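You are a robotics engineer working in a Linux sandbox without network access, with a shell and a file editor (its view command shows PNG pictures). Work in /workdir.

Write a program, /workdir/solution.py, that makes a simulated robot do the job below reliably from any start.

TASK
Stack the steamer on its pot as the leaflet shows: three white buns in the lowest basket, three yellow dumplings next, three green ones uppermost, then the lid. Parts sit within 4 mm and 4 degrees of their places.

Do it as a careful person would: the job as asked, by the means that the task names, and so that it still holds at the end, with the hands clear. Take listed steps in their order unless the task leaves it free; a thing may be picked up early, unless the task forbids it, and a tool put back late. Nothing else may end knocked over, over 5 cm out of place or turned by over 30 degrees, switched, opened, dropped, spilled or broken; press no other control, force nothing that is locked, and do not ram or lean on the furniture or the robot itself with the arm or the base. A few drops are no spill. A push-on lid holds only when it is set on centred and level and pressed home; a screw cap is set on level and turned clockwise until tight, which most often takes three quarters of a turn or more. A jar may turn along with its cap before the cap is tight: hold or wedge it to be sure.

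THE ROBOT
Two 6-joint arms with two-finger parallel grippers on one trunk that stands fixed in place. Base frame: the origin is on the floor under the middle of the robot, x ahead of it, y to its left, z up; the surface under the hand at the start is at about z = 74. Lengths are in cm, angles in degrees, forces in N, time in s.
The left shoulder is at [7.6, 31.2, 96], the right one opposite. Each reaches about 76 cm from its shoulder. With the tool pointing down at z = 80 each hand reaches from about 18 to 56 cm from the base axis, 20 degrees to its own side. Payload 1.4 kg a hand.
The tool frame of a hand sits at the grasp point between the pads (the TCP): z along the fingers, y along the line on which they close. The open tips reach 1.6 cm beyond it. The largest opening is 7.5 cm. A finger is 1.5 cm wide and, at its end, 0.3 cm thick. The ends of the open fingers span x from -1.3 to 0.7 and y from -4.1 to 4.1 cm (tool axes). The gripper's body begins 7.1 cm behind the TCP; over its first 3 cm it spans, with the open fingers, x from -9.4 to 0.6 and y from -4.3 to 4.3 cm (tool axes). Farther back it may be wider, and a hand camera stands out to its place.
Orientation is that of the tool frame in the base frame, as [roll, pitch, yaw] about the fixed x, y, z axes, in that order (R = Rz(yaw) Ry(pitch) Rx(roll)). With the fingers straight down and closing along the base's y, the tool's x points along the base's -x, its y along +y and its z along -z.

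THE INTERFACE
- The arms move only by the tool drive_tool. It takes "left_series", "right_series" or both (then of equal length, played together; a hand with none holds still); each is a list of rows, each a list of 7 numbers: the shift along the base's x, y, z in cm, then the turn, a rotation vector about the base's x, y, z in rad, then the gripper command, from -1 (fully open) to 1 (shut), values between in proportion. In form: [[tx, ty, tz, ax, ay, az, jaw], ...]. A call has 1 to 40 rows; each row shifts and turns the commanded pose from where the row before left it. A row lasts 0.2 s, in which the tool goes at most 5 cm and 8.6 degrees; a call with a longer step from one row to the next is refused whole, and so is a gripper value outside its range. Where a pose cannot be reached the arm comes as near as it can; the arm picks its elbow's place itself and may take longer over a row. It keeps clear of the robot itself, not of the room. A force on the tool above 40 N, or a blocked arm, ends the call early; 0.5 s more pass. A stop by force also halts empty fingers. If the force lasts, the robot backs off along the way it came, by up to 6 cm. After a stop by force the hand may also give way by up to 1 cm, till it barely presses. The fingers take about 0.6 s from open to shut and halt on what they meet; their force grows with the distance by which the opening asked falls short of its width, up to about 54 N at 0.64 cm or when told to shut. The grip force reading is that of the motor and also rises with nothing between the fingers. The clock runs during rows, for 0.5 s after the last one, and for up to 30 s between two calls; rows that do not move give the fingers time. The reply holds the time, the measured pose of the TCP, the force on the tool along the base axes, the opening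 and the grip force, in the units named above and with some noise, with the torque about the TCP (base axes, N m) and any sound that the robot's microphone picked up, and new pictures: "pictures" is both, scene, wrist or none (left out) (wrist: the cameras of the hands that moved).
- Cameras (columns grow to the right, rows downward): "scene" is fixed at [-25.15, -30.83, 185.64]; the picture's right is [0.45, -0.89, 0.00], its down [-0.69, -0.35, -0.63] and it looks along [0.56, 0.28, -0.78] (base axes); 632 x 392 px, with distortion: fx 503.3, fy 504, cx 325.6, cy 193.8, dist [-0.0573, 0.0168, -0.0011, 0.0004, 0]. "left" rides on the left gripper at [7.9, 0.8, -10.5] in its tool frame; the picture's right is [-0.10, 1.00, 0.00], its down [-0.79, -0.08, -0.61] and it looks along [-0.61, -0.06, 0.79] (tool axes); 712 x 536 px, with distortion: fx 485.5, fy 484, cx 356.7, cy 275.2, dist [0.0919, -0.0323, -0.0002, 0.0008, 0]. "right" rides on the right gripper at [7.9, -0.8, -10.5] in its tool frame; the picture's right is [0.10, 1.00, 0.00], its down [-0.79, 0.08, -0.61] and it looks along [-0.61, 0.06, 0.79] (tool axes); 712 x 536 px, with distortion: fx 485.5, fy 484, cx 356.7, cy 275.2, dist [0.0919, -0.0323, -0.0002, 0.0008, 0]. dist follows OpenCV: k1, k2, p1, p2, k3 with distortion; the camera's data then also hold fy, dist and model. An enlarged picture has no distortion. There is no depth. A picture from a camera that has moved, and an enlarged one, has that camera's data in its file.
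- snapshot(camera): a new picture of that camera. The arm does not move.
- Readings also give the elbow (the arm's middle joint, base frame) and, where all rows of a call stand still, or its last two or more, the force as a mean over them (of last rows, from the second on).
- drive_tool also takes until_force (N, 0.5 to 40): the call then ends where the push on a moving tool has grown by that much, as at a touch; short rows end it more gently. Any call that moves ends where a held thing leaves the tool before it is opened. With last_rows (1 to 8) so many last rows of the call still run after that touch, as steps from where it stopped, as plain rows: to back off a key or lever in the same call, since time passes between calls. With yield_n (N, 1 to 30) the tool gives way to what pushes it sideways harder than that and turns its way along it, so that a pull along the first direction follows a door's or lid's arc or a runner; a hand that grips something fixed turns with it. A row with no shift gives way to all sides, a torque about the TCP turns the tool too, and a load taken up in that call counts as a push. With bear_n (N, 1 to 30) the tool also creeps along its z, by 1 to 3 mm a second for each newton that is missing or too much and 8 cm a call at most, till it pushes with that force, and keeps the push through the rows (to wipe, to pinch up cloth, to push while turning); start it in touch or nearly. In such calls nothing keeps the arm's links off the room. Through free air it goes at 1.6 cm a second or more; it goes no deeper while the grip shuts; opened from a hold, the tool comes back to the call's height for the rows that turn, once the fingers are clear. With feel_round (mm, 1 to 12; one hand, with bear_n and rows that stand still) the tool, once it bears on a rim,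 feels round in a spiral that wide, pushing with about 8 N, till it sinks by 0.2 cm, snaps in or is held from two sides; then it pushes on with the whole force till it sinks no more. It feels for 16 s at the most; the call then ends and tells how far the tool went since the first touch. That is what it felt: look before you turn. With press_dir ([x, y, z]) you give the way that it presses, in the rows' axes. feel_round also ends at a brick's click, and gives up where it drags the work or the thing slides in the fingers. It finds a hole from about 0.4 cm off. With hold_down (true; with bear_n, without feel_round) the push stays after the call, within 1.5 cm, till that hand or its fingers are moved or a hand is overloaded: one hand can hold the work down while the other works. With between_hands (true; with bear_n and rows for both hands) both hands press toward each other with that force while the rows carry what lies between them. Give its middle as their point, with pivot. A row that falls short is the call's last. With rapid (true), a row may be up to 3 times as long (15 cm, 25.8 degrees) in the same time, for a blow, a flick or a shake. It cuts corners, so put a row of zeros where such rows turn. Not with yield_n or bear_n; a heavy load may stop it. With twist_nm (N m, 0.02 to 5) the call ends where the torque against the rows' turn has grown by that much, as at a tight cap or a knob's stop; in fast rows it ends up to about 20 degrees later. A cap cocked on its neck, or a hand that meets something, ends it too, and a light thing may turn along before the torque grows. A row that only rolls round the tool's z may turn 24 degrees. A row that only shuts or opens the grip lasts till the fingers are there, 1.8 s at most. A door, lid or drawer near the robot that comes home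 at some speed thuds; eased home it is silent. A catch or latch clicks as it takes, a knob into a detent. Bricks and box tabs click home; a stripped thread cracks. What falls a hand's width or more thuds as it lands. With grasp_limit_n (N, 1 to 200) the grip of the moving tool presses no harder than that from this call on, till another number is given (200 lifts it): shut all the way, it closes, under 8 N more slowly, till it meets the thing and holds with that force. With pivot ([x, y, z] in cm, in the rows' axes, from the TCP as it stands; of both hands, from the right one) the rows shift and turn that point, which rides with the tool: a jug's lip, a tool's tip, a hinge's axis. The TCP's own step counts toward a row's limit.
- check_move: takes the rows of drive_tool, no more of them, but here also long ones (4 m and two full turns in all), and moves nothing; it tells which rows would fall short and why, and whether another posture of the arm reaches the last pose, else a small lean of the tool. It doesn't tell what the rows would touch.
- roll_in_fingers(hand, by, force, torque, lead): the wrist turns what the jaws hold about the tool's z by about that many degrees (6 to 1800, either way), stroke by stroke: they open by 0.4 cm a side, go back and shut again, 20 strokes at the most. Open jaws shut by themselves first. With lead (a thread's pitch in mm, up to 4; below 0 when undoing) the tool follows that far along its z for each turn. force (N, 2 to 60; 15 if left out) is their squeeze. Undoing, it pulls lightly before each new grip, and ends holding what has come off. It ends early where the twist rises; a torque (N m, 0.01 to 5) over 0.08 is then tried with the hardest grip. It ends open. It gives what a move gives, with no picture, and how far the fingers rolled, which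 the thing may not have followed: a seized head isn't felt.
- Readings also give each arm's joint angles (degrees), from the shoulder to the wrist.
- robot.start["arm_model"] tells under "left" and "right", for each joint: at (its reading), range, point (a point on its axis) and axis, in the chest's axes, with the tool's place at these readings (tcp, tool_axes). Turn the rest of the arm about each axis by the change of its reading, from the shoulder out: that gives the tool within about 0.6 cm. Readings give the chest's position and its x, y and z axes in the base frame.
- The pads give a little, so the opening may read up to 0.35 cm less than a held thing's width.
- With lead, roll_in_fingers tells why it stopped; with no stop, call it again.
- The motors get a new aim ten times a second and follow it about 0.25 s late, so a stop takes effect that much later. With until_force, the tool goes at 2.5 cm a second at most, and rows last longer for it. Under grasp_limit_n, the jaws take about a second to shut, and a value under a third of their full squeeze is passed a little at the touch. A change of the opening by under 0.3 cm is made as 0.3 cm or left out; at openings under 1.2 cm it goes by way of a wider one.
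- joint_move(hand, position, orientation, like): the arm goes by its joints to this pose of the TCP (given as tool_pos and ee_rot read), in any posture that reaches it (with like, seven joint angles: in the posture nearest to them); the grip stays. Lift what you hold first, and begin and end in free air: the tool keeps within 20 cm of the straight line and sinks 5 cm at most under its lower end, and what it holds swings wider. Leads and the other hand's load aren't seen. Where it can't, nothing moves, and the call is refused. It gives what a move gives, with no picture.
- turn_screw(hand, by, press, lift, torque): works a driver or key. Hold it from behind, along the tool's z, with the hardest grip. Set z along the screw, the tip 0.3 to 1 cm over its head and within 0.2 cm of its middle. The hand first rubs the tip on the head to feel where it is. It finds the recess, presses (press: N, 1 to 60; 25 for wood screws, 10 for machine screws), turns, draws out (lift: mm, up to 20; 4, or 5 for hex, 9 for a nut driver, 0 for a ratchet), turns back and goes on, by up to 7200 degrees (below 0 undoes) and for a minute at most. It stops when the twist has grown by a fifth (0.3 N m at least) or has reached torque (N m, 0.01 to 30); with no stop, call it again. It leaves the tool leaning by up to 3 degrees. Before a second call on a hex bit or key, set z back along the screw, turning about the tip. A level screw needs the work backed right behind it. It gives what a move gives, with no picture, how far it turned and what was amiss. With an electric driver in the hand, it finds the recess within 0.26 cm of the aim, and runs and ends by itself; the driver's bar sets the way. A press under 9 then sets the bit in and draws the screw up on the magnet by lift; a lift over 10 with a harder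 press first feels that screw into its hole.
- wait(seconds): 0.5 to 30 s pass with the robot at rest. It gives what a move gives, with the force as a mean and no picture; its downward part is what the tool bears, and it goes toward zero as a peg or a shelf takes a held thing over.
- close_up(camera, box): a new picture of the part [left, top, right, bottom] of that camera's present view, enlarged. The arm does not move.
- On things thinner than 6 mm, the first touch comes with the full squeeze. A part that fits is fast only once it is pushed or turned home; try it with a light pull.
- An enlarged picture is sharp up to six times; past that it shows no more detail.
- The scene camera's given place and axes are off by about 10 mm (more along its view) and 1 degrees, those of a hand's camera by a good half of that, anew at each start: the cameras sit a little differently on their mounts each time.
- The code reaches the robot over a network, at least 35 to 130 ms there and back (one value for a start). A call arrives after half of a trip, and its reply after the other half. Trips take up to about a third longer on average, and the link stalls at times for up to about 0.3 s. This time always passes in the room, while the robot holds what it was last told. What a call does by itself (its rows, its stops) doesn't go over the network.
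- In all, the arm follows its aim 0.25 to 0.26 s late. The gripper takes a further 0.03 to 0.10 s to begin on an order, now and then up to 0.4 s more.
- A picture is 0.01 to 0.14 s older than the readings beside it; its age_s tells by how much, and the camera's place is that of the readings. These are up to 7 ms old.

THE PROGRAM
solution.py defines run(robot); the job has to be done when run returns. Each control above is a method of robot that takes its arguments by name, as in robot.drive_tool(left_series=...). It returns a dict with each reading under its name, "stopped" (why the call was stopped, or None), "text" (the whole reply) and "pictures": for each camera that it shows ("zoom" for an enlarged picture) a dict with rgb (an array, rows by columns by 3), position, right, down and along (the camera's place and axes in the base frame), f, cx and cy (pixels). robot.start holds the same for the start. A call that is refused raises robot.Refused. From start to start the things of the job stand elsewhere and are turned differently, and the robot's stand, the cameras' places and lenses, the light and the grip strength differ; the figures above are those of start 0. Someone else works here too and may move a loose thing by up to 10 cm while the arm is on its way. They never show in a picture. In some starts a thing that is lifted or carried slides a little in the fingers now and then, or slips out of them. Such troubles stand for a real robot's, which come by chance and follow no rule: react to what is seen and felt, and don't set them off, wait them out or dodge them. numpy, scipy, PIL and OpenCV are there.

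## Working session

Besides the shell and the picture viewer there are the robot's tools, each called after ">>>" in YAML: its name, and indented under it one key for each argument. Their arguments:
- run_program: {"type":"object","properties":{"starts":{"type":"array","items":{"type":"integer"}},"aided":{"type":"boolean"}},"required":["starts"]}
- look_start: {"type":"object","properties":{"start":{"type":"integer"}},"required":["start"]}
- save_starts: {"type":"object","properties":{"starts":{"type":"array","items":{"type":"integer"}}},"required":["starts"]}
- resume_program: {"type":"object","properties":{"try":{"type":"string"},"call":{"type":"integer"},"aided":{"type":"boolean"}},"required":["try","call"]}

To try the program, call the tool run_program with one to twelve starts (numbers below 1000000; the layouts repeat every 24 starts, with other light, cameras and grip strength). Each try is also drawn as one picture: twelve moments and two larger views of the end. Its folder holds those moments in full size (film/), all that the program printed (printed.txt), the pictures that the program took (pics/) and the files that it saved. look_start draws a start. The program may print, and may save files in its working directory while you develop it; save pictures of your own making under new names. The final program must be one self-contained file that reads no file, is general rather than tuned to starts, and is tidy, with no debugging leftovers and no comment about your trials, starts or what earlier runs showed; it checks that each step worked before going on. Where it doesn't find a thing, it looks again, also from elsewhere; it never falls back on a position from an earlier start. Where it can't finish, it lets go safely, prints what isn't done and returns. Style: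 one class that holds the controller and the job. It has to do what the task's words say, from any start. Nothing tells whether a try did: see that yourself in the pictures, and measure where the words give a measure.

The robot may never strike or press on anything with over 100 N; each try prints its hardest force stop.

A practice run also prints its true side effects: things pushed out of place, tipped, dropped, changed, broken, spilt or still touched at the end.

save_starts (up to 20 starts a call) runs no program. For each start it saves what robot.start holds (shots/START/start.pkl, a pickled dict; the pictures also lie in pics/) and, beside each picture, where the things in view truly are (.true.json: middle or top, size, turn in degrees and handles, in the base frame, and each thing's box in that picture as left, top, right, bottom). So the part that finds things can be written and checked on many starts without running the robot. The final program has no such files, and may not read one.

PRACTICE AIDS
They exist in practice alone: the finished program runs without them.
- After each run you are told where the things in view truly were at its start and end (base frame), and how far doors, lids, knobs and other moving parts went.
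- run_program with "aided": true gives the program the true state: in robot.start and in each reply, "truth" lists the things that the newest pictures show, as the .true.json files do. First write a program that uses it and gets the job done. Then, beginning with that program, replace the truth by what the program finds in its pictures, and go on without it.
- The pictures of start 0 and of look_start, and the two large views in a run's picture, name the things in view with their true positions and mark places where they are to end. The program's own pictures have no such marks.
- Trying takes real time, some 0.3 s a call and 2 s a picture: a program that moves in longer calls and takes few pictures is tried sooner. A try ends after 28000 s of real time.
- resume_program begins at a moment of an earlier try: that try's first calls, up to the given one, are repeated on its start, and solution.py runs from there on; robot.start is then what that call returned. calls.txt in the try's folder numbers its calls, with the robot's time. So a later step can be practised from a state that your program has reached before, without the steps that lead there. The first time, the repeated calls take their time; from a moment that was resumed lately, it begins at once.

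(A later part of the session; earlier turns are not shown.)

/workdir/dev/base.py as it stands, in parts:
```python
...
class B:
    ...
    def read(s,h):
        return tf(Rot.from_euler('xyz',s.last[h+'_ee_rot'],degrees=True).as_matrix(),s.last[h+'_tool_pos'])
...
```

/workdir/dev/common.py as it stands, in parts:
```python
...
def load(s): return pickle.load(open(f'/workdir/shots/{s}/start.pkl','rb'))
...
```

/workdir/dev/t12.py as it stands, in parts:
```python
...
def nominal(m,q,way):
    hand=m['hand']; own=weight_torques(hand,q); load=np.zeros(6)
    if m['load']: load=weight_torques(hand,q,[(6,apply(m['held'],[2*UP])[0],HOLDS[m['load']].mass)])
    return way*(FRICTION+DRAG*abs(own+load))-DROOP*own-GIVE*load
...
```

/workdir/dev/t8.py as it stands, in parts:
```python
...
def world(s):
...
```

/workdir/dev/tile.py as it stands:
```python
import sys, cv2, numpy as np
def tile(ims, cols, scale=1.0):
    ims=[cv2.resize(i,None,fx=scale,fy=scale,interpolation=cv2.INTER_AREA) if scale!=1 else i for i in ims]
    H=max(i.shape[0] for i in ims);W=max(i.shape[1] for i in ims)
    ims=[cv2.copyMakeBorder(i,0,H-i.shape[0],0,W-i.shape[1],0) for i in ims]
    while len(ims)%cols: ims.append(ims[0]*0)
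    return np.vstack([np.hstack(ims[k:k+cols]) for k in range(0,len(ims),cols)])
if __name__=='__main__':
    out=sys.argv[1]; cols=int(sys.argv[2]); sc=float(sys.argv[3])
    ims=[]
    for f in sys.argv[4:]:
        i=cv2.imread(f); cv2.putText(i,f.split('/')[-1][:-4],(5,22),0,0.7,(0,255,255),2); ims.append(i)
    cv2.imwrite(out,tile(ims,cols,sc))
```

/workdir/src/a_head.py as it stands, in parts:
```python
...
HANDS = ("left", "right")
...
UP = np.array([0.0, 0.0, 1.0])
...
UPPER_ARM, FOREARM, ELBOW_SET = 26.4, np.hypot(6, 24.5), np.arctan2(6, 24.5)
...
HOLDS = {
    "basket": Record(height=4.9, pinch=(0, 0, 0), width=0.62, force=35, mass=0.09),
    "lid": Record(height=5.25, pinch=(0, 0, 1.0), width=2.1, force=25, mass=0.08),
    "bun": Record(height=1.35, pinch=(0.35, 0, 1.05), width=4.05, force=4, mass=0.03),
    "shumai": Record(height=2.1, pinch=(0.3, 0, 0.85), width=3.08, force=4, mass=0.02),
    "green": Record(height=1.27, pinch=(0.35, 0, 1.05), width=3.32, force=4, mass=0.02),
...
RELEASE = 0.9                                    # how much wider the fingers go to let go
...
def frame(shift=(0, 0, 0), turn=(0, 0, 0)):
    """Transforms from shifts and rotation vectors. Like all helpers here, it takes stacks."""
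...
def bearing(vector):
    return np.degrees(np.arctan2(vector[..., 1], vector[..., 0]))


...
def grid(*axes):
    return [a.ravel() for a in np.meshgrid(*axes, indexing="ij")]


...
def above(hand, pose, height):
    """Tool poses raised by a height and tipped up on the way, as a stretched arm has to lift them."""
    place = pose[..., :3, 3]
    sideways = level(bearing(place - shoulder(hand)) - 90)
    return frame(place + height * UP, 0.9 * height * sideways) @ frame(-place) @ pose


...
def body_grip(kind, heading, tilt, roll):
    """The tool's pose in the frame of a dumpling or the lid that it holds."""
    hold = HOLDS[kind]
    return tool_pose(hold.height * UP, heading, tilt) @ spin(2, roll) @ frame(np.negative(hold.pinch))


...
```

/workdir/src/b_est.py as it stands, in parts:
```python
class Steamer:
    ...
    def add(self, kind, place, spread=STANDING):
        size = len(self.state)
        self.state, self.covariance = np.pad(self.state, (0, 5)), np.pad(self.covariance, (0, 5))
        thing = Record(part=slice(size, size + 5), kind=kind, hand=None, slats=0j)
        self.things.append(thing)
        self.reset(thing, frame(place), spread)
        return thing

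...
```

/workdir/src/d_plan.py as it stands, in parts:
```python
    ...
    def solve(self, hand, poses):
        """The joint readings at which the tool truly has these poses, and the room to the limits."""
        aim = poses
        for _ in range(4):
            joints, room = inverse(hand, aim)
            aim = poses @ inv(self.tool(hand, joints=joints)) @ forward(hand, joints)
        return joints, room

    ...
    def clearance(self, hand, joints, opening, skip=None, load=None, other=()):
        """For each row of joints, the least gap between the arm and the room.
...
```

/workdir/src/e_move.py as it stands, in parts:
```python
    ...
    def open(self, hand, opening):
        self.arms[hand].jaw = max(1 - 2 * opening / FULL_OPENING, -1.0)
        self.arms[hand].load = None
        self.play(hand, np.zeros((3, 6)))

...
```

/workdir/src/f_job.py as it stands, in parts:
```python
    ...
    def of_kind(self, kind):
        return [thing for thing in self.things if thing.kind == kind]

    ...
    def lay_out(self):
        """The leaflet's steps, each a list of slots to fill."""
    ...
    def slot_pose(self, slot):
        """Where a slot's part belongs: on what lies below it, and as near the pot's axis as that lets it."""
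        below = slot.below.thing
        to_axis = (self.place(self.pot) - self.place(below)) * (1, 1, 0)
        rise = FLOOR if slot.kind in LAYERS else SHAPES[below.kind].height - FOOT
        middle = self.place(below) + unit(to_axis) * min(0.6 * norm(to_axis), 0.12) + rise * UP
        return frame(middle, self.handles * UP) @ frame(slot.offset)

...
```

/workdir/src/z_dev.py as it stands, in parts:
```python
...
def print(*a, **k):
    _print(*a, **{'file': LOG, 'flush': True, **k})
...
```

```bash
cd /workdir/dev && cat > t13.py <<'EOF'
exec(open('t12.py').read().split('for run in')[0])
M=pickle.load(open(sys.argv[1]+'/moves.pkl','rb'))
for m in M:
    if m['hand'][0]!=sys.argv[2]: continue
    prev=m['path'][-2] if len(m['path'])>1 else m['q0']
    if len(m['path'])>1 and abs(m['path'][-1]-prev).max()<.03: prev=m['path'][-3] if len(m['path'])>2 else m['q0']
    d=m['q']-prev; way=np.sign(d)
    r=m['aim']-m['q']-nominal(m,m['q'],way)
    if abs(d[2])>.5:
        sp=lambda q3:np.sqrt(UPPER_ARM**2+FOREARM**2+2*UPPER_ARM*FOREARM*np.cos(np.radians(q3)-ELBOW_SET))
        print(m['n'],'q3 %.1f aim3 %.1f span %.2f d3 %5.1f r3 %5.2f radial %5.2f'%(m['q'][2],m['aim'][2],sp(m['aim'][2]),d[2],r[2],sp(m['aim'][2]-r[2])-sp(m['aim'][2])),'q',m['q'].round(),'r',np.where(abs(d)>.5,r,np.nan))
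EOF
python t13.py ../runs/012_start5 l | cut -c1-170
```

```text
1 q3 107.8 aim3 108.4 span 35.01 d3  13.8 r3 -0.26 radial -0.08 q [ 32.  -4. 108.  68.   5.  31.] r [ 0.32  0.07 -0.26 -0.09  0.2   0.45]
3 q3 72.2 aim3 70.6 span 45.42 d3 -35.6 r3 -0.56 radial -0.12 q [-15.  26.  72.  71.   4.  19.] r [ 0.18  0.39 -0.56  0.26  0.13  0.14]
6 q3 61.5 aim3 61.0 span 47.30 d3 -10.7 r3  0.56 radial  0.10 q [ 0. 38. 61. 75. 14. 69.] r [-0.05 -0.15  0.56 -0.28 -0.14  0.38]
9 q3 60.2 aim3 58.8 span 47.69 d3  -1.2 r3 -0.26 radial -0.04 q [ 4. 37. 60. 50. -0. -0.] r [ 0.01  0.67 -0.26  0.82 -0.22 -0.31]
12 q3 55.2 aim3 54.7 span 48.36 d3  -5.0 r3  0.70 radial  0.11 q [-11.  42.  55.  48.  -1.  -1.] r [ 0.19 -0.19  0.7  -0.32  0.08   nan]
15 q3 41.5 aim3 41.7 span 50.10 d3 -13.6 r3  1.27 radial  0.13 q [-25.  46.  42.  68.   4.   9.] r [ 0.07 -0.57  1.27 -0.38 -0.09  0.25]
18 q3 85.1 aim3 86.2 span 41.64 d3  43.6 r3  0.28 radial  0.07 q [-37.  21.  85.  64.   7.  37.] r [-0.22 -0.06  0.28 -0.36 -0.01  0.18]
21 q3 107.6 aim3 108.4 span 34.99 d3  22.1 r3 -0.06 radial -0.02 q [ 32.  -4. 108.  68.   5.  31.] r [ 0.13 -0.14 -0.06  0.16  0.14  0.09]
45 q3 55.1 aim3 53.6 span 48.54 d3 -65.2 r3 -0.34 radial -0.05 q [ 3. 65. 55.  4. 12. 13.] r [ 0.09  0.24 -0.34  0.21  0.27  0.09]
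49 q3 47.9 aim3 47.2 span 49.44 d3  -7.2 r3  0.50 radial  0.06 q [ 3. 71. 48.  9. 12. 13.] r [  nan -0.05  0.5  -0.26   nan   nan]
55 q3 53.9 aim3 54.4 span 48.41 d3   6.0 r3 -0.12 radial -0.02 q [ 3. 66. 54.  5. 12. 12.] r [  nan -0.03 -0.12 -0.03   nan   nan]
57 q3 58.3 aim3 59.3 span 47.60 d3  10.9 r3  0.27 radial  0.05 q [-35.  56.  58.  11. -18. -12.] r [-0.05 -0.22  0.27 -0.29 -0.21 -0.14]
71 q3 65.6 aim3 66.8 span 46.20 d3   0.8 r3  0.24 radial  0.05 q [-35.  53.  66.   8. -19. -12.] r [  nan -0.13  0.24   nan   nan   nan]
78 q3 95.8 aim3 96.7 span 38.68 d3   7.7 r3  0.05 radial  0.02 q [-3. 44. 96. -6. 24. 26.] r [  nan  0.18  0.05 -0.66  1.53  1.62]
81 q3 94.2 aim3 92.9 span 39.82 d3  -1.6 r3 -0.33 radial -0.09 q [-2. 48. 94. -6. 25. 27.] r [  nan  0.26 -0.33   nan  0.04  0.28]
92 q3 97.1 aim3 97.9 span 38.32 d3   2.9 r3  0.07 radial  0.02 q [-2. 44. 97. -8. 25. 27.] r [ nan 0.22 0.07  nan  nan  nan]
94 q3 56.9 aim3 57.4 span 47.93 d3   3.4 r3 -0.38 radial -0.06 q [-26.  57.  57.  12.  -4.  -0.] r [  nan  0.05 -0.38  0.02 -1.32   nan]
100 q3 53.3 aim3 51.5 span 48.85 d3  -3.6 r3 -0.52 radial -0.08 q [-28.  58.  53.  15. -12.  -8.] r [-0.01  0.31 -0.52  0.47 -0.23 -0.17]
101 q3 47.5 aim3 46.2 span 49.57 d3  -5.8 r3 -0.01 radial -0.00 q [-28.  65.  48.  18. -12.  -8.] r [  nan  0.07 -0.01  0.14   nan  0.24]
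112 q3 59.0 aim3 59.9 span 47.50 d3   3.6 r3 -0.03 radial -0.01 q [-28.  54.  59.  13. -11.  -8.] r [  nan  0.04 -0.03  0.08   nan   nan]
113 q3 70.8 aim3 71.9 span 45.12 d3  11.8 r3  0.20 radial  0.04 q [-28.  44.  71.  12. -11.  -8.] r [-0.22  0.22  0.2  -0.2    nan   nan]
117 q3 73.2 aim3 73.9 span 44.69 d3   2.4 r3 -0.26 radial -0.06 q [-19.  28.  73.  46.  12.  21.] r [-0.11  0.23 -0.26  0.59 -0.09  0.06]
175 q3 52.5 aim3 51.3 span 48.88 d3 -21.4 r3 -0.03 radial -0.00 q [-22.  59.  52.  17.  15.  16.] r [-0.07  0.06 -0.03 -0.35 -0.   -0.22]
178 q3 46.8 aim3 45.9 span 49.61 d3  -5.7 r3  0.22 radial  0.03 q [-23.  66.  47.  19.  15.  16.] r [ nan 0.07 0.22 0.05  nan  nan]
187 q3 52.6 aim3 54.3 span 48.43 d3   6.2 r3  0.84 radial  0.13 q [-22.  59.  53.  15.  15.  16.] r [  nan -0.41  0.84 -0.4    nan   nan]
189 q3 52.0 aim3 51.4 span 48.87 d3  -0.5 r3  0.63 radial  0.09 q [-28.  58.  52.  15. -12.  -8.] r [-0.2   0.08  0.63   nan -0.18 -0.26]
195 q3 52.9 aim3 53.5 span 48.55 d3   0.9 r3 -0.26 radial -0.04 q [-24.  59.  53.  14.  12.  13.] r [ 0.03  0.12 -0.26  0.46 -0.1   0.18]
196 q3 46.9 aim3 45.9 span 49.61 d3  -6.0 r3  0.27 radial  0.03 q [-23.  66.  47.  18.  12.  13.] r [  nan -0.02  0.27  0.1    nan   nan]
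207 q3 58.7 aim3 59.8 span 47.51 d3   4.0 r3  0.14 radial  0.03 q [-23.  55.  59.  13.  13.  13.] r [  nan -0.07  0.14 -0.09   nan   nan]
208 q3 71.6 aim3 72.1 span 45.08 d3  12.9 r3 -0.45 radial -0.10 q [-22.  45.  72.  10.  13.  14.] r [ 0.08  0.28 -0.45  0.24  0.04 -0.05]
215 q3 87.4 aim3 88.0 span 41.17 d3  14.0 r3 -0.24 radial -0.07 q [-19.  43.  87.  25. -21. -56.] r [  nan  0.21 -0.24  0.04   nan -1.49]
218 q3 86.1 aim3 84.5 span 42.09 d3  -1.3 r3 -0.45 radial -0.12 q [-19.  47.  86.  25. -22. -57.] r [  nan  0.33 -0.45   nan   nan -0.17]
228 q3 88.9 aim3 89.8 span 40.67 d3   2.9 r3  0.09 radial  0.03 q [-19.  43.  89.  23. -22. -57.] r [  nan -0.09  0.09   nan   nan   nan]
230 q3 49.5 aim3 50.5 span 48.99 d3   4.9 r3  0.15 radial  0.02 q [-26.  54.  49.  39.  -3. -20.] r [  nan  0.31  0.15 -0.1    nan   nan]
237 q3 39.3 aim3 38.7 span 50.41 d3 -10.2 r3  0.64 radial  0.06 q [-26.  65.  39.  44.  -2. -20.] r [  nan -0.3   0.64 -0.11   nan   nan]
244 q3 37.7 aim3 38.7 span 50.41 d3  -1.2 r3  2.27 radial  0.21 q [-26.  66.  38.  44.  -2. -20.] r [ nan  nan 2.27  nan  nan  nan]
247 q3 45.5 aim3 47.5 span 49.40 d3   2.3 r3  1.14 radial  0.15 q [-26.  55.  45.  44.  -2. -20.] r [  nan -0.66  1.14 -0.49   nan   nan]
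248 q3 51.6 aim3 53.0 span 48.63 d3   6.1 r3  0.48 radial  0.07 q [-26.  47.  52.  45.  -3. -20.] r [ nan 0.13 0.48 0.04  nan  nan]
255 q3 48.0 aim3 45.9 span 49.61 d3 -35.0 r3 -0.91 radial -0.12 q [ -8.  72.  48.  -5. -26. -38.] r [  nan  0.47 -0.91  1.15   nan   nan]
260 q3 40.9 aim3 41.1 span 50.17 d3  -6.8 r3  1.32 radial  0.14 q [ -7.  78.  41.  -0. -26. -38.] r [  nan -0.55  1.32 -0.43  0.08 -0.02]
263 q3 39.8 aim3 40.8 span 50.20 d3  -1.1 r3  2.14 radial  0.22 q [ -7.  78.  40.  -0. -26. -38.] r [ nan  nan 2.14  nan  nan  nan]
271 q3 45.1 aim3 47.1 span 49.46 d3   6.1 r3  1.33 radial  0.17 q [ -7.  74.  45.  -0. -24. -38.] r [  nan -0.64  1.33 -1.1    nan   nan]
273 q3 83.1 aim3 83.8 span 42.27 d3  43.2 r3  0.10 radial  0.03 q [-26.  37.  83.   5. -33. -20.] r [-0.03 -0.16  0.1  -0.34 -0.03 -0.02]
282 q3 84.2 aim3 85.2 span 41.91 d3   0.7 r3  0.33 radial  0.09 q [-26.  39.  84.   1. -31. -16.] r [ 0.28   nan  0.33 -0.1   0.42 -0.13]
290 q3 93.7 aim3 95.0 span 39.18 d3   6.3 r3  0.40 radial  0.12 q [-29.  28.  94.   3. -33. -18.] r [-0.13 -0.26  0.4   0.15 -0.01 -0.05]
297 q3 71.3 aim3 70.6 span 45.42 d3 -42.4 r3  0.34 radial  0.07 q [11. 54. 71. 35. 50. 73.] r [ 0.24 -0.11  0.34  0.37  0.01  0.45]
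301 q3 69.2 aim3 67.7 span 46.02 d3  -2.0 r3 -0.48 radial -0.10 q [11. 58. 69. 36. 50. 73.] r [  nan  0.4  -0.48   nan -0.2    nan]
312 q3 72.7 aim3 74.0 span 44.67 d3   3.7 r3  0.39 radial  0.09 q [11. 53. 73. 34. 50. 73.] r [  nan -0.28  0.39 -0.08  0.02   nan]
314 q3 48.1 aim3 50.5 span 49.00 d3  11.3 r3  1.50 radial  0.21 q [-26.  55.  48.  21.  -1.   3.] r [  nan -0.86  1.5  -1.22   nan -1.4 ]
320 q3 41.3 aim3 40.6 span 50.22 d3  -7.3 r3  0.52 radial  0.05 q [-26.  62.  41.  26.   1.   4.] r [  nan -0.31  0.52 -0.06  0.21  0.11]
330 q3 49.1 aim3 50.7 span 48.96 d3   1.1 r3  0.68 radial  0.10 q [-25.  53.  49.  24.   1.   4.] r [  nan -0.47  0.68 -0.15   nan   nan]
331 q3 62.0 aim3 63.4 span 46.86 d3  12.9 r3  0.43 radial  0.08 q [-25.  42.  62.  21.   1.   4.] r [  nan -0.08  0.43 -0.04   nan   nan]
338 q3 126.1 aim3 127.2 span 28.36 d3  16.9 r3  0.25 radial  0.10 q [-29.  29. 126. -27. -17. -11.] r [  nan -0.14  0.25 -0.25   nan   nan]
343 q3 122.6 aim3 122.4 span 30.13 d3  -3.6 r3  0.79 radial  0.29 q [-25.  35. 123. -28. -14.  -9.] r [  nan -0.31  0.79 -0.45   nan   nan]
354 q3 124.9 aim3 125.9 span 28.83 d3   2.4 r3  0.24 radial  0.09 q [-25.  30. 125. -27. -13.  -9.] r [  nan -0.25  0.24 -0.17   nan   nan]
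356 q3 43.6 aim3 42.7 span 49.98 d3 -69.9 r3  0.39 radial  0.04 q [-28.  55.  44.  38. -35. -34.] r [-0.01 -0.15  0.39  0.12  0.02  0.13]
362 q3 44.1 aim3 45.7 span 49.64 d3   0.6 r3  0.65 radial  0.08 q [-28.  60.  44.  37. -32. -31.] r [  nan -0.54  0.65 -0.69  0.27  0.45]
367 q3 43.6 aim3 44.0 span 49.84 d3  -0.6 r3  1.63 radial  0.19 q [-28.  60.  44.  36. -31. -31.] r [ nan  nan 1.63  nan  nan  nan]
368 q3 42.7 aim3 43.4 span 49.90 d3  -0.9 r3  1.94 radial  0.22 q [-28.  60.  43.  37. -31. -31.] r [ nan  nan 1.94  nan  nan  nan]
370 q3 40.1 aim3 42.1 span 50.05 d3  -2.2 r3  3.25 radial  0.34 q [-28.  60.  40.  39. -32. -31.] r [  nan   nan  3.25 -1.8    nan   nan]
371 q3 38.8 aim3 39.9 span 50.28 d3  -1.3 r3  2.35 radial  0.23 q [-28.  63.  39.  39. -32. -32.] r [  nan -0.87  2.35   nan   nan   nan]
372 q3 36.6 aim3 38.6 span 50.41 d3  -2.2 r3  3.26 radial  0.30 q [-28.  63.  37.  41. -32. -31.] r [  nan   nan  3.26 -0.83   nan   nan]
373 q3 35.6 aim3 36.4 span 50.62 d3  -1.0 r3  2.00 radial  0.17 q [-28.  64.  36.  42. -32. -31.] r [  nan -0.49  2.   -0.51   nan   nan]
374 q3 33.7 aim3 35.5 span 50.70 d3  -1.9 r3  2.97 radial  0.23 q [-28.  66.  34.  44. -32. -32.] r [  nan -1.43  2.97 -1.44   nan   nan]
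377 q3 46.1 aim3 48.3 span 49.29 d3   6.4 r3  1.31 radial  0.17 q [-31.  49.  46.  43. -34. -34.] r [-0.1  -0.43  1.31 -0.4   0.01  0.12]
381 q3 41.2 aim3 40.7 span 50.21 d3  -5.0 r3  0.57 radial  0.06 q [-26.  33.  41.  76.  -0.   2.] r [0.31 0.04 0.57 0.38 0.36 0.45]
423 q3 95.7 aim3 97.0 span 38.59 d3  55.1 r3  0.54 radial  0.16 q [-29.  36.  96.  54.  37. 103.] r [ 0.05 -0.34  0.54 -0.19 -0.23  0.49]
426 q3 94.7 aim3 93.7 span 39.57 d3  -1.0 r3 -0.05 radial -0.01 q [-29.  41.  95.  53.  36. 103.] r [  nan  0.07 -0.05  0.35 -0.09   nan]
438 q3 96.7 aim3 97.8 span 38.35 d3   2.1 r3  0.36 radial  0.11 q [-28.  37.  97.  53.  37. 103.] r [  nan -0.32  0.36 -0.08 -0.11   nan]
441 q3 45.6 aim3 47.3 span 49.42 d3   7.1 r3  0.88 radial  0.11 q [-28.  51.  46.  43. -11. -20.] r [  nan -0.51  0.88 -0.59   nan   nan]
448 q3 36.7 aim3 37.8 span 50.49 d3  -8.7 r3  2.31 radial  0.21 q [-29.  61.  37.  48. -14. -24.] r [  nan -1.21  2.31 -0.87   nan  0.03]
453 q3 35.8 aim3 36.5 span 50.61 d3  -0.9 r3  1.92 radial  0.16 q [-29.  61.  36.  48. -13. -24.] r [ nan  nan 1.92  nan  nan  nan]
456 q3 34.6 aim3 35.4 span 50.70 d3  -1.0 r3  2.04 radial  0.16 q [-29.  61.  35.  50. -13. -24.] r [ nan  nan 2.04  nan  nan  nan]
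457 q3 32.9 aim3 34.4 span 50.79 d3  -1.7 r3  2.74 radial  0.21 q [-29.  64.  33.  50. -13. -24.] r [  nan -1.34  2.74   nan   nan   nan]
458 q3 31.6 aim3 32.7 span 50.92 d3  -1.3 r3  2.35 radial  0.16 q [-29.  64.  32.  51. -13. -24.] r [  nan   nan  2.35 -0.79   nan   nan]
459 q3 30.6 aim3 31.4 span 51.01 d3  -1.0 r3  2.03 radial  0.13 q [-29.  64.  31.  52. -13. -24.] r [  nan   nan  2.03 -0.55   nan   nan]
460 q3 28.5 aim3 30.4 span 51.08 d3  -2.1 r3  3.11 radial  0.18 q [-29.  66.  29.  53. -13. -24.] r [  nan -1.33  3.11 -1.1    nan   nan]
463 q3 38.8 aim3 42.1 span 50.06 d3   4.6 r3  2.34 radial  0.25 q [-30.  49.  39.  55. -15. -25.] r [ 0.   -0.89  2.34 -1.1   0.27  0.27]
468 q3 37.2 aim3 37.5 span 50.53 d3  -3.2 r3  1.41 radial  0.13 q [-30.  55.  37.  49. -16. -29.] r [ 0.06 -0.91  1.41 -0.85  0.   -0.16]
471 q3 35.9 aim3 37.0 span 50.57 d3  -1.2 r3  2.20 radial  0.19 q [-29.  56.  36.  49. -17. -29.] r [nan nan 2.2 nan nan nan]
472 q3 35.4 aim3 35.8 span 50.67 d3  -0.5 r3  1.55 radial  0.13 q [-29.  56.  35.  49. -17. -29.] r [  nan -0.45  1.55   nan   nan   nan]
473 q3 34.3 aim3 35.3 span 50.72 d3  -1.1 r3  2.14 radial  0.17 q [-29.  57.  34.  51. -17. -29.] r [  nan -0.77  2.14 -0.96   nan   nan]
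474 q3 36.2 aim3 37.9 span 50.48 d3   1.9 r3  0.84 radial  0.08 q [-29.  61.  36.  49. -16. -29.] r [  nan -0.39  0.84 -0.57   nan   nan]
477 q3 32.8 aim3 36.1 span 50.65 d3  -3.4 r3  4.40 radial  0.35 q [-29.  61.  33.  49. -16. -29.] r [nan nan 4.4 nan nan nan]
478 q3 31.3 aim3 32.7 span 50.92 d3  -1.5 r3  2.55 radial  0.18 q [-29.  61.  31.  51. -16. -29.] r [  nan   nan  2.55 -0.72   nan   nan]
479 q3 29.8 aim3 31.2 span 51.03 d3  -1.5 r3  2.51 radial  0.16 q [-29.  62.  30.  52. -16. -29.] r [  nan   nan  2.51 -0.91   nan   nan]
480 q3 28.2 aim3 29.7 span 51.13 d3  -1.6 r3  2.60 radial  0.15 q [-29.  62.  28.  53. -16. -29.] r [ nan  nan  2.6 -1.2  nan  nan]
481 q3 25.7 aim3 28.1 span 51.22 d3  -2.5 r3  3.51 radial  0.17 q [-29.  62.  26.  54. -16. -29.] r [  nan   nan  3.51 -1.45   nan   nan]
482 q3 21.8 aim3 25.6 span 51.35 d3  -3.9 r3  4.91 radial  0.18 q [-29.  62.  22.  56. -16. -29.] r [  nan   nan  4.91 -1.34   nan   nan]
483 q3 23.1 aim3 27.1 span 51.28 d3   1.3 r3  3.04 radial  0.14 q [-29.  69.  23.  58. -16. -29.] r [  nan -2.59  3.04 -2.39   nan   nan]
484 q3 17.9 aim3 23.0 span 51.46 d3  -5.2 r3  6.21 radial  0.15 q [-29.  69.  18.  59. -17. -29.] r [  nan   nan  6.21 -3.79   nan   nan]
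485 q3 21.0 aim3 21.0 span 51.52 d3   3.1 r3 -0.86 radial -0.03 q [-29.  71.  21.  58. -17. -29.] r [  nan -1.11 -0.86  1.82   nan   nan]
486 q3 16.2 aim3 20.9 span 51.52 d3  -4.9 r3  5.85 radial  0.10 q [-29.  70.  16.  61. -17. -29.] r [  nan -0.89  5.85 -2.75   nan   nan]
487 q3 15.5 aim3 18.5 span 51.58 d3  -0.7 r3  4.18 radial  0.04 q [-29.  72.  15.  61. -17. -29.] r [  nan -1.3   4.18   nan   nan   nan]
488 q3 18.6 aim3 18.9 span 51.57 d3   3.1 r3 -0.61 radial -0.01 q [-29.  72.  19.  60. -17. -29.] r [  nan   nan -0.61  1.28   nan   nan]
```

```bash
cd /workdir/dev && df -h /workdir | tail -1 && rm -f cal.pkl cal2.pkl views.pkl supp.pkl && cat > t14.py <<'EOF'
exec(open('t8.py').read().split('for s in map')[0])
S=world(0); steps=S.lay_out()
for t in S.of_kind('bun')+S.of_kind('green')+S.of_kind('shumai')+S.of_kind('basket'): S.things.remove(t)
H,T,R=grid(np.arange(-70,100,5.),np.arange(26,64,2.),np.arange(-32,33,8.))
for k in range(3):
    sl=steps[2*k][0]; sl.thing=S.add('basket',S.slot_pose(sl)[:3,3])
    for slot in steps[2*k+1]:
        for h in HANDS:
            out=[]
            for drop in (0.1,0.6,0.9,1.2):
                P=frame(S.slot_pose(slot)[:3,3]+drop*UP)@body_grip(slot.kind,H,T,R)
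                q,room=S.solve(h,P); ok=np.flatnonzero((room>0.7)&(S.solve(h,above(h,P,5.8-drop))[1]>.5))
                if not len(ok): continue
                g=np.concatenate([S.clearance(h,q[i],HOLDS[slot.kind].width+RELEASE) for i in np.array_split(ok,len(ok)//400+1)])
                for lim in (0,32):
                    m=np.where(abs(R[ok])<=lim,g,-9); i=ok[m.argmax()]
                    out.append('%5.2f(%3.0f,%2.0f,%3.0f)'%(m.max(),H[i],T[i],R[i]))
                out.append('|')
            print('%-6s'%slot.kind,'%4.0f'%bearing(slot.offset),h[0],*out)
EOF
python t14.py
```

```text
/dev/vda        252G  3.0G   79G   4% /
bun     -90 l  0.90(-30,58,  0)  0.90(-30,58,  0) |  1.38(-55,54,  0)  1.38(-55,54,  0) |  1.44(-55,56,  0)  1.44(-55,56,  0) |  1.44(-55,56,  0)  1.45(-50,56,  8) |
bun     -90 r  0.08(  0,54,  0)  0.38( -5,58, -8) |  0.31( -5,58,  0)  0.77(  5,56,-16) |  0.54( -5,58,  0)  0.87(-10,62, -8) |  0.74( -5,58,  0)  0.89( -5,60,-16) |
bun      30 l  0.14( 20,46,  0)  0.32( 10,44, 16) |  0.42( 25,50,  0)  0.77( 25,56, 16) |  0.57( 25,50,  0)  0.81( 25,58, 16) |  0.66( 30,56,  0)  1.01(-40,36, 32) |
bun      30 r  0.75( 50,56,  0)  0.75( 50,56,  0) |  1.07( 50,56,  0)  1.08( 55,58,  8) |  1.20( 55,58,  0)  1.20( 55,58,  0) |  1.28( 60,60,  0)  1.28( 60,60,  0) |
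bun     150 l -0.11( 10,38,  0)  0.30(-20,32,-16) |  0.12(  5,36,  0)  0.68(-35,32,-24) |  0.27( 15,40,  0)  0.83(-35,32,-24) |  0.44(  5,36,  0)  1.01(-30,32,-24) |
bun     150 r -0.14( 15,40,  0) -0.07( 30,38,  8) |  0.05( 25,38,  0)  0.17( 55,42, 16) |  0.27( 15,40,  0)  0.39( 35,38,  8) |  0.41( 15,40,  0)  0.48( 30,38,  8) |
shumai  -90 l  1.38(-25,56,  0)  1.38(-25,56,  0) |  1.40(-60,58,  0)  1.48(-55,56, 16) |  1.44(-60,58,  0)  1.49(-55,56, 16) |  1.44(-60,58,  0)  1.61(-35,48, 32) |
shumai  -90 r  0.56( -5,60,  0)  0.95( 10,56,-16) |  0.94( -5,60,  0)  1.15( -5,62, -8) |  1.11( -5,60,  0)  1.20( 35,50,-32) |  1.12( -5,62,  0)  1.24( 40,50,-32) |
shumai   30 l  0.64( 20,50,  0)  0.98( 20,54, 16) |  0.94( 25,54,  0)  1.18(-25,38, 32) |  1.01( 25,56,  0)  1.33(-35,38, 32) |  1.06( 30,60,  0)  1.39(-35,38, 32) |
shumai   30 r  1.31( 50,58,  0)  1.31( 50,58,  0) |  1.36( 55,60,  0)  1.36( 55,60,  0) |  1.41( 55,60,  0)  1.41( 55,60,  0) |  1.43( 55,62,  0)  1.43( 55,62,  0) |
shumai  150 l  0.18(  0,38,  0)  0.81(-40,36,-24) |  0.45(-10,36,  0)  1.11(-35,36,-24) |  0.66(  0,38,  0)  1.24(-35,36,-24) |  0.85( 10,42,  0)  1.38(-35,36,-24) |
shumai  150 r  0.19( 15,42,  0)  0.25( 35,42,  8) |  0.43( 15,44,  0)  0.55( 35,42,  8) |  0.62( 20,42,  0)  0.74( 35,42,  8) |  0.83( 15,44,  0)  0.94( 35,42,  8) |
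green   -90 l  0.82(-25,58,  0)  0.82(-25,58,  0) |  1.31(-25,56,  0)  1.31(-25,56,  0) |  1.45(-30,56,  0)  1.45(-30,56,  0) |  1.45(-25,60,  0)  1.51(-30,58, -8) |
green   -90 r -0.11(  0,60,  0)  0.19( 15,56,-16) |  0.18(  0,60,  0)  0.58( 15,56,-16) |  0.34(  0,60,  0)  0.75( 15,56,-16) |  0.42(  0,62,  0)  0.98( 10,58,-16) |
green    30 l  0.06( 15,50,  0)  0.29(  5,48, 16) |  0.24( 20,54,  0)  0.74( 20,56, 16) |  0.39( 20,54,  0)  0.86(  0,48, 24) |  0.59( 20,54,  0)  1.07( 10,52, 24) |
green    30 r  0.32( 45,60,  0)  0.55( 45,60,  8) |  0.69( 45,60,  0)  0.98( 45,60,  8) |  0.92( 45,60,  0)  1.23( 45,60,  8) |  1.16( 45,60,  0)  1.20( 40,60,  8) |
green   150 l -0.19( 15,60,  0)  0.14(-45,40,-24) | -0.05( -5,40,  0)  0.47(-50,42,-24) |  0.05(  5,44,  0)  0.62(-40,40,-24) |  0.20(-10,40,  0)  0.81(-40,40,-24) |
green   150 r -0.19( 15,60,  0) -0.19( 15,60,  0) | -0.10( 15,46,  0) -0.09( 40,46,  8) | -0.04( 15,46,  0) -0.03( 45,46,  8) |  0.24( 15,46,  0)  0.26( 40,46,  8) |
```

```bash
cd /workdir && ls runs/003_start9/pics runs/004_start9/pics | head -60; cat runs/012_start5/printed.txt | tail -5; python - <<'EOF'
import json,glob
f=sorted(glob.glob('/workdir/shots/9/pics/*scene*.true.json'))[0]
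print(open(f).read()[:2500])
EOF
```

```text
runs/003_start9/pics:
000_left.json
000_left.png
000_right.json
000_right.png
000_scene.json
000_scene.png
001_zoom.json
001_zoom.png
002_zoom.json
002_zoom.png
003_zoom.json
003_zoom.png
004_zoom.json
004_zoom.png
005_zoom.json
005_zoom.png
006_zoom.json
006_zoom.png
007_zoom.json
007_zoom.png
008_zoom.json
008_zoom.png

runs/004_start9/pics:
000_left.json
000_left.png
000_right.json
000_right.png
000_scene.json
000_scene.png
010_left.json
010_left.png
012_left.json
012_left.png
015_left.json
015_left.png
016_right.json
016_right.png
019_left.json
019_left.png
020_right.json
020_right.png
024_right.json
024_right.png
026_right.json
026_right.png
028_right.json
028_right.png
030_right.json
030_right.png
034_right.json
034_right.png
036_right.json
036_right.png
039_right.json
039_right.png
040_zoom.json
040_zoom.png
041_zoom.json
  File "solution.py", line 879, in reach
    raise Setback(f"the {hand} hand does not reach {pose[:3, 3].round(1)}")
<run_path>.Setback: the left hand does not reach [60.1  3.8 88.6]

calls 492 clock 815.3 cpu 74
{"time_s": 0.0, "things": [{"name": "steamer pot", "centre": [63.3, 3.9, 77.0], "size": [21.3, 16.6, 6.0], "yaw": -135.0, "tilt": 0, "foot_top_z": [74.0, 80.0], "box": [238, 151, 311, 219]}, {"name": "steamer basket", "centre": [73.0, 36.3, 76.9], "size": [15.8, 15.8, 5.8], "yaw": -139.0, "tilt": 0, "foot_top_z": [74.0, 79.8], "box": [175, 274, 262, 360]}, {"name": "pork bun", "centre": [60.7, 22.9, 76.9], "size": [4.6, 4.6, 3.4], "yaw": -96.0, "tilt": 0, "foot_top_z": [75.2, 78.6], "box": [273, 247, 295, 268]}, {"name": "pork bun", "centre": [41.7, 13.0, 76.9], "size": [4.6, 4.6, 3.4], "yaw": 104.0, "tilt": 0, "foot_top_z": [75.2, 78.6], "box": [358, 208, 378, 227]}, {"name": "pork bun", "centre":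 [54.8, 17.2, 76.9], "size": [4.6, 4.6, 3.4], "yaw": -16.0, "tilt": 0, "foot_top_z": [75.2, 78.6], "box": [301, 224, 321, 244]}, {"name": "steamer basket", "centre": [79.4, 18.2, 76.9], "size": [15.8, 15.8, 5.8], "yaw": -115.0, "tilt": 0, "foot_top_z": [74.0, 79.8], "box": [162, 201, 239, 276]}, {"name": "shumai dumpling", "centre": [35.8, 7.3, 76.8], "size": [3.7, 3.6, 3.2], "yaw": -176.0, "tilt": 0, "foot_top_z": [75.2, 78.4], "box": [384, 185, 398, 190]}, {"name": "shumai dumpling", "centre": [59.3, 30.2, 76.8], "size": [3.7, 3.6, 3.2], "yaw": -136.0, "tilt": 0, "foot_top_z": [75.2, 78.4], "box": [280, 277, 299, 298]}, {"name": "shumai dumpling", "centre": [49.0, 11.5, 76.8], "size": [3.7, 3.6, 3.2], "yaw": 64.0, "tilt": 0, "foot_top_z": [75.2, 78.4], "box": [328, 201, 344, 220]}, {"name": "steamer basket", "centre": [47.3, -15.7, 76.9], "size": [15.8, 15.8, 5.8], "yaw": -97.0, "tilt": 0, "foot_top_z": [74.0, 79.8], "box": [309, 97, 368, 154]}, {"name": "cabbage dumpling", "centre": [53.4, 24.5, 76.8], "size": [4.0, 4.0, 3.2], "yaw": -56.0, "tilt": 0, "foot_top_z": [75.2, 78.4], "box": [308, 254, 327, 273]}, {"name": "cabbage dumpling", "centre": [43.1, 5.7, 76.8], "size": [4.0, 4.0, 3.2], "yaw": 144.0, "tilt": 0, "foot_top_z": [75.2, 78.4], "box": [351, 184, 368, 200]}, {"name": "cabbage dumpling", "centre": [47.5, 18.8, 76.8], "size": [4.0, 4.0, 3.2], "yaw": 24.0, "tilt": 0, "foot_top_z": [75.2, 78.4], "box": [335, 231, 353, 249]}, {"name": "steamer lid", "centre": [27.7, -9.3, 76.9], "size": [15.8, 15.8, 5.9], "yaw": -133.0, "tilt": 0, "foot_top_z": [74.0, 79.9], "box": [385, 124, 446, 167]}, {"name": "dumpling board", "centre": [49.7, 16.5, 74.6], "size": [40.0, 12.0, 1.2], "yaw": -136.0, "tilt": 0, "foot_top_z": [74.0, 75.2], "box": [250, 171, 401, 312]}]
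```

```bash
cd /workdir && ls runs/004_start9/pics/*zoom*.png runs/00[5-9]*/pics/*zoom*.png 2>/dev/null | head -30; python - <<'EOF'
import json,glob
for s in range(24):
    T={}
    for f in glob.glob(f'/workdir/shots/{s}/pics/*.true.json'):
        for t in json.load(open(f))['things']:
            if 'lid' in t['name'] or 'basket' in t['name'] or 'pot' in t['name']: T[t['name'][8:],tuple(t['centre'][:2])]=t['yaw']
    print(s,sorted([(k[0],k[1],v) for k,v in T.items()]))
EOF
```

```text
runs/004_start9/pics/040_zoom.png
runs/004_start9/pics/041_zoom.png
runs/004_start9/pics/042_zoom.png
runs/004_start9/pics/043_zoom.png
runs/005_start14/pics/213_zoom.png
runs/005_start14/pics/214_zoom.png
runs/005_start14/pics/215_zoom.png
runs/005_start14/pics/216_zoom.png
runs/005_start14/pics/217_zoom.png
runs/005_start14/pics/218_zoom.png
runs/005_start14/pics/219_zoom.png
runs/005_start14/pics/220_zoom.png
runs/005_start3/pics/213_zoom.png
runs/005_start3/pics/214_zoom.png
runs/005_start3/pics/215_zoom.png
runs/005_start3/pics/216_zoom.png
runs/005_start3/pics/217_zoom.png
runs/005_start3/pics/218_zoom.png
runs/005_start3/pics/219_zoom.png
runs/005_start3/pics/220_zoom.png
runs/005_start9/pics/213_zoom.png
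runs/005_start9/pics/214_zoom.png
runs/005_start9/pics/215_zoom.png
runs/005_start9/pics/216_zoom.png
runs/005_start9/pics/217_zoom.png
runs/005_start9/pics/218_zoom.png
runs/005_start9/pics/219_zoom.png
runs/005_start9/pics/220_zoom.png
runs/006_start9/pics/005_zoom.png
runs/006_start9/pics/006_zoom.png
0 [('basket', (46.4, -15.9), -70.0), ('basket', (71.9, 37.6), -135.0), ('basket', (80.5, 16.2), -124.0), ('lid', (27.6, -7.6), -133.0), ('pot', (63.3, 3.9), -135.0)]
1 [('basket', (49.0, -12.2), -95.0), ('basket', (73.8, 38.1), -141.0), ('basket', (80.6, 16.4), -136.0), ('lid', (30.2, -7.6), -135.0), ('pot', (63.3, 3.9), -135.0)]
2 [('basket', (47.8, -14.8), -96.0), ('basket', (74.3, 38.6), -136.0), ('basket', (80.1, 15.5), -135.0), ('lid', (29.3, -7.3), -129.0), ('pot', (63.3, 3.9), -135.0)]
3 [('basket', (46.4, -16.3), -82.0), ('basket', (75.1, 40.1), -137.0), ('basket', (79.0, 20.0), -138.0), ('lid', (26.2, -9.6), -131.0), ('pot', (63.3, 3.9), -135.0)]
4 [('basket', (49.0, -12.2), -95.0), ('basket', (74.6, 38.5), -140.0), ('basket', (80.6, 17.4), -122.0), ('lid', (30.2, -7.6), -135.0), ('pot', (63.3, 3.9), -135.0)]
5 [('basket', (47.8, -13.6), -71.0), ('basket', (74.8, 38.0), -137.0), ('basket', (81.3, 19.4), -113.0), ('lid', (26.3, -9.2), -135.0), ('pot', (63.3, 3.9), -135.0)]
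6 [('basket', (47.6, -13.4), -113.0), ('basket', (75.3, 39.8), -130.0), ('basket', (78.6, 17.2), -137.0), ('lid', (27.7, -9.8), -136.0), ('pot', (63.3, 3.9), -135.0)]
7 [('basket', (48.6, -15.0), -88.0), ('basket', (74.2, 38.3), -129.0), ('basket', (79.4, 18.2), -115.0), ('lid', (29.5, -6.3), -143.0), ('pot', (63.3, 3.9), -135.0)]
8 [('basket', (49.1, -13.2), -79.0), ('basket', (74.5, 39.6), -135.0), ('basket', (79.1, 18.8), -124.0), ('lid', (27.9, -8.4), -142.0), ('pot', (63.3, 3.9), -135.0)]
9 [('basket', (47.3, -15.7), -97.0), ('basket', (73.0, 36.3), -139.0), ('basket', (79.4, 18.2), -115.0), ('lid', (27.7, -9.3), -133.0), ('pot', (63.3, 3.9), -135.0)]
10 [('basket', (48.9, -13.3), -97.0), ('basket', (74.5, 40.1), -136.0), ('basket', (81.1, 21.7), -133.0), ('lid', (29.1, -7.0), -130.0), ('pot', (63.3, 3.9), -135.0)]
11 [('basket', (46.5, -15.9), -85.0), ('basket', (74.3, 36.7), -135.0), ('basket', (78.1, 18.5), -138.0), ('lid', (29.4, -6.4), -140.0), ('pot', (63.3, 3.9), -135.0)]
12 [('basket', (48.6, -14.2), -90.0), ('basket', (74.2, 38.4), -144.0), ('basket', (80.5, 16.2), -131.0), ('lid', (29.1, -8.3), -136.0), ('pot', (63.3, 3.9), -135.0)]
13 [('basket', (47.9, -15.7), -96.0), ('basket', (74.0, 39.0), -132.0), ('basket', (78.5, 18.2), -124.0), ('lid', (28.0, -8.4), -140.0), ('pot', (63.3, 3.9), -135.0)]
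14 [('basket', (47.7, -14.4), -88.0), ('basket', (72.8, 37.9), -132.0), ('basket', (79.1, 17.2), -127.0), ('lid', (30.4, -6.7), -139.0), ('pot', (63.3, 3.9), -135.0)]
15 [('basket', (49.0, -12.2), -95.0), ('basket', (74.1, 38.9), -135.0), ('basket', (79.8, 16.7), -130.0), ('lid', (31.0, -3.2), -135.0), ('pot', (63.3, 3.9), -135.0)]
16 [('basket', (47.2, -13.5), -73.0), ('basket', (74.7, 39.1), -137.0), ('basket', (79.4, 18.2), -115.0), ('lid', (27.6, -7.6), -133.0), ('pot', (63.3, 3.9), -135.0)]
17 [('basket', (49.0, -12.2), -95.0), ('basket', (74.7, 37.0), -135.0), ('basket', (80.5, 18.4), -121.0), ('lid', (27.7, -8.7), -130.0), ('pot', (63.3, 3.9), -135.0)]
18 [('basket', (49.0, -12.2), -95.0), ('basket', (76.7, 40.8), -129.0), ('basket', (81.0, 18.9), -114.0), ('lid', (29.1, -6.8), -136.0), ('pot', (63.3, 3.9), -135.0)]
19 [('basket', (47.1, -15.4), -80.0), ('basket', (76.5, 39.5), -132.0), ('basket', (79.4, 18.2), -115.0), ('lid', (29.3, -5.5), -138.0), ('pot', (63.3, 3.9), -135.0)]
20 [('basket', (47.8, -14.7), -107.0), ('basket', (75.8, 40.8), -139.0), ('basket', (80.7, 15.4), -138.0), ('lid', (30.0, -6.6), -135.0), ('pot', (63.3, 3.9), -135.0)]
21 [('basket', (49.0, -12.2), -95.0), ('basket', (72.7, 38.1), -136.0), ('basket', (79.5, 20.3), -137.0), ('lid', (27.9, -7.6), -142.0), ('pot', (63.3, 3.9), -135.0)]
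22 [('basket', (48.8, -15.3), -82.0), ('basket', (74.3, 39.0), -129.0), ('basket', (78.5, 19.1), -135.0), ('lid', (28.5, -6.3), -138.0), ('pot', (63.3, 3.9), -135.0)]
23 [('basket', (49.0, -12.2), -95.0), ('basket', (75.6, 41.6), -135.0), ('basket', (79.4, 18.2), -115.0), ('lid', (26.8, -8.9), -139.0), ('pot', (63.3, 3.9), -135.0)]
```

```bash
cd /workdir/dev && python tile.py t.png 2 1.0 ../runs/004_start9/pics/04[0-3]_zoom.png && ls ../runs/012_start5/pics | head -40 | tr '\n' ' '
```

```text
000_left.json 000_left.png 000_right.json 000_right.png 000_scene.json 000_scene.png 006_left.json 006_left.png 010_left.json 010_left.png 014_left.json 014_left.png 017_left.json 017_left.png 021_left.json 021_left.png 025_left.json 025_left.png 030_right.json 030_right.png 033_right.json 033_right.png 037_right.json 037_right.png 041_right.json 041_right.png 044_right.json 044_right.png 048_right.json 048_right.png 060_left.json 060_left.png 065_left.json 065_left.png 075_left.json 075_left.png 077_right.json 077_right.png 082_right.json 082_right.png 
```

View /workdir/dev/t.png

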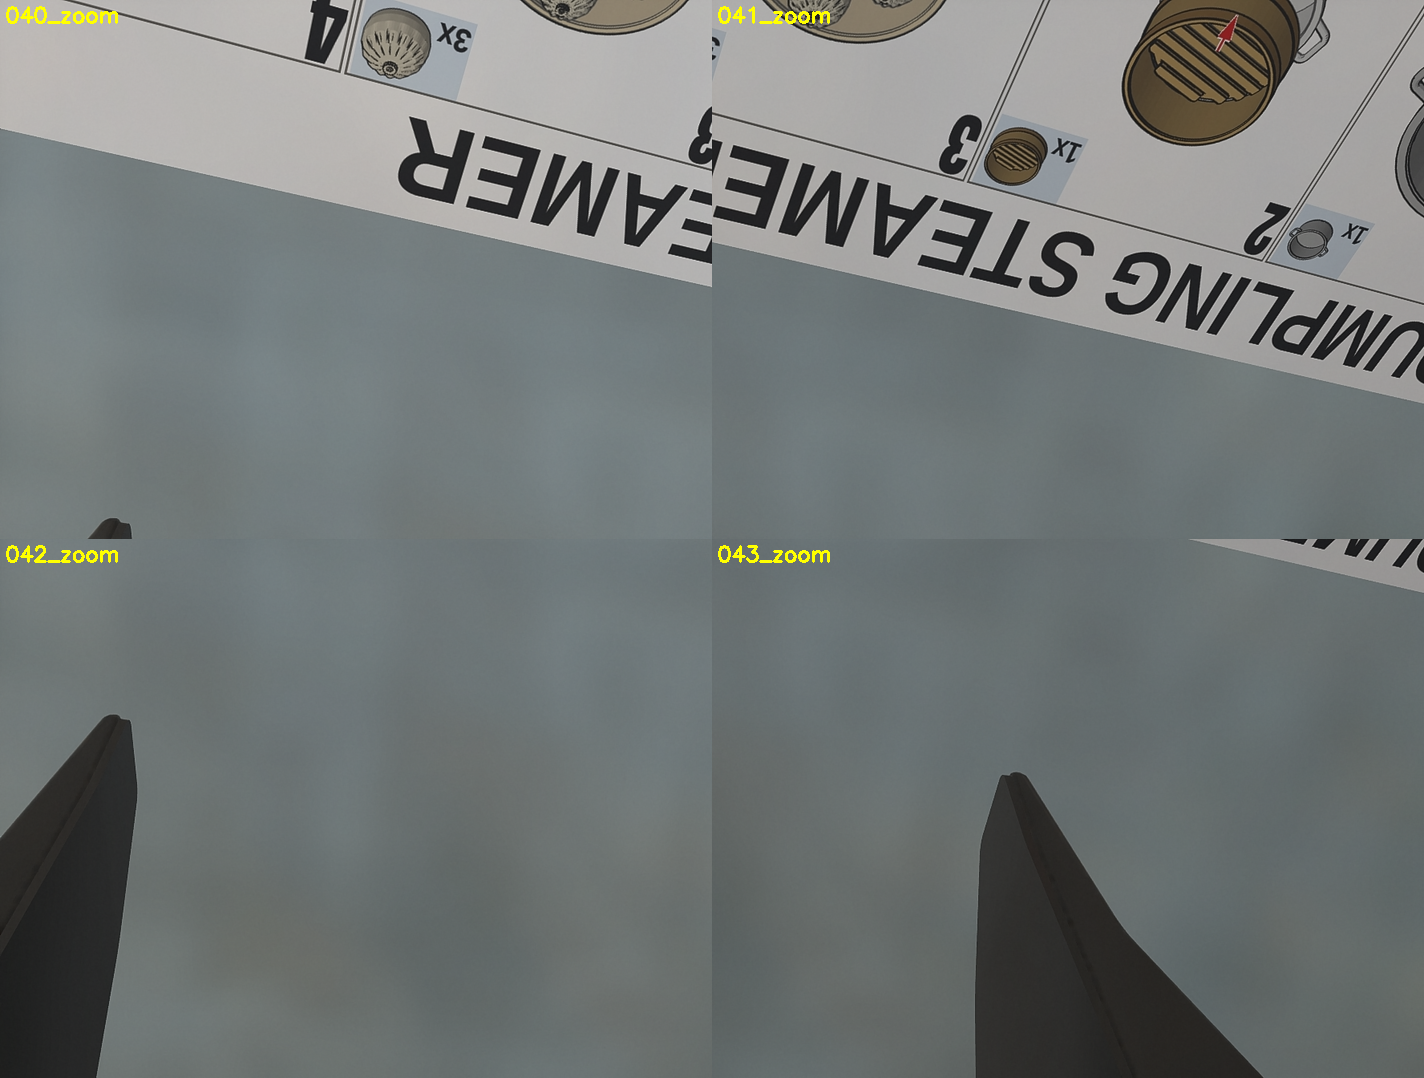

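```bash
cd /workdir/dev && python tile.py t.png 2 1.0 ../runs/004_start9/pics/039_right.png ../runs/012_start5/pics/041_right.png ../runs/006_start9/pics/005_zoom.png ../runs/006_start9/pics/006_zoom.png; ls ../runs/006_start9/pics
```

```text
000_left.json
000_left.png
000_right.json
000_right.png
000_scene.json
000_scene.png
004_left.json
004_left.png
005_zoom.json
005_zoom.png
006_zoom.json
006_zoom.png
007_zoom.json
007_zoom.png
008_zoom.json
008_zoom.png
009_zoom.json
009_zoom.png
010_zoom.json
010_zoom.png
```

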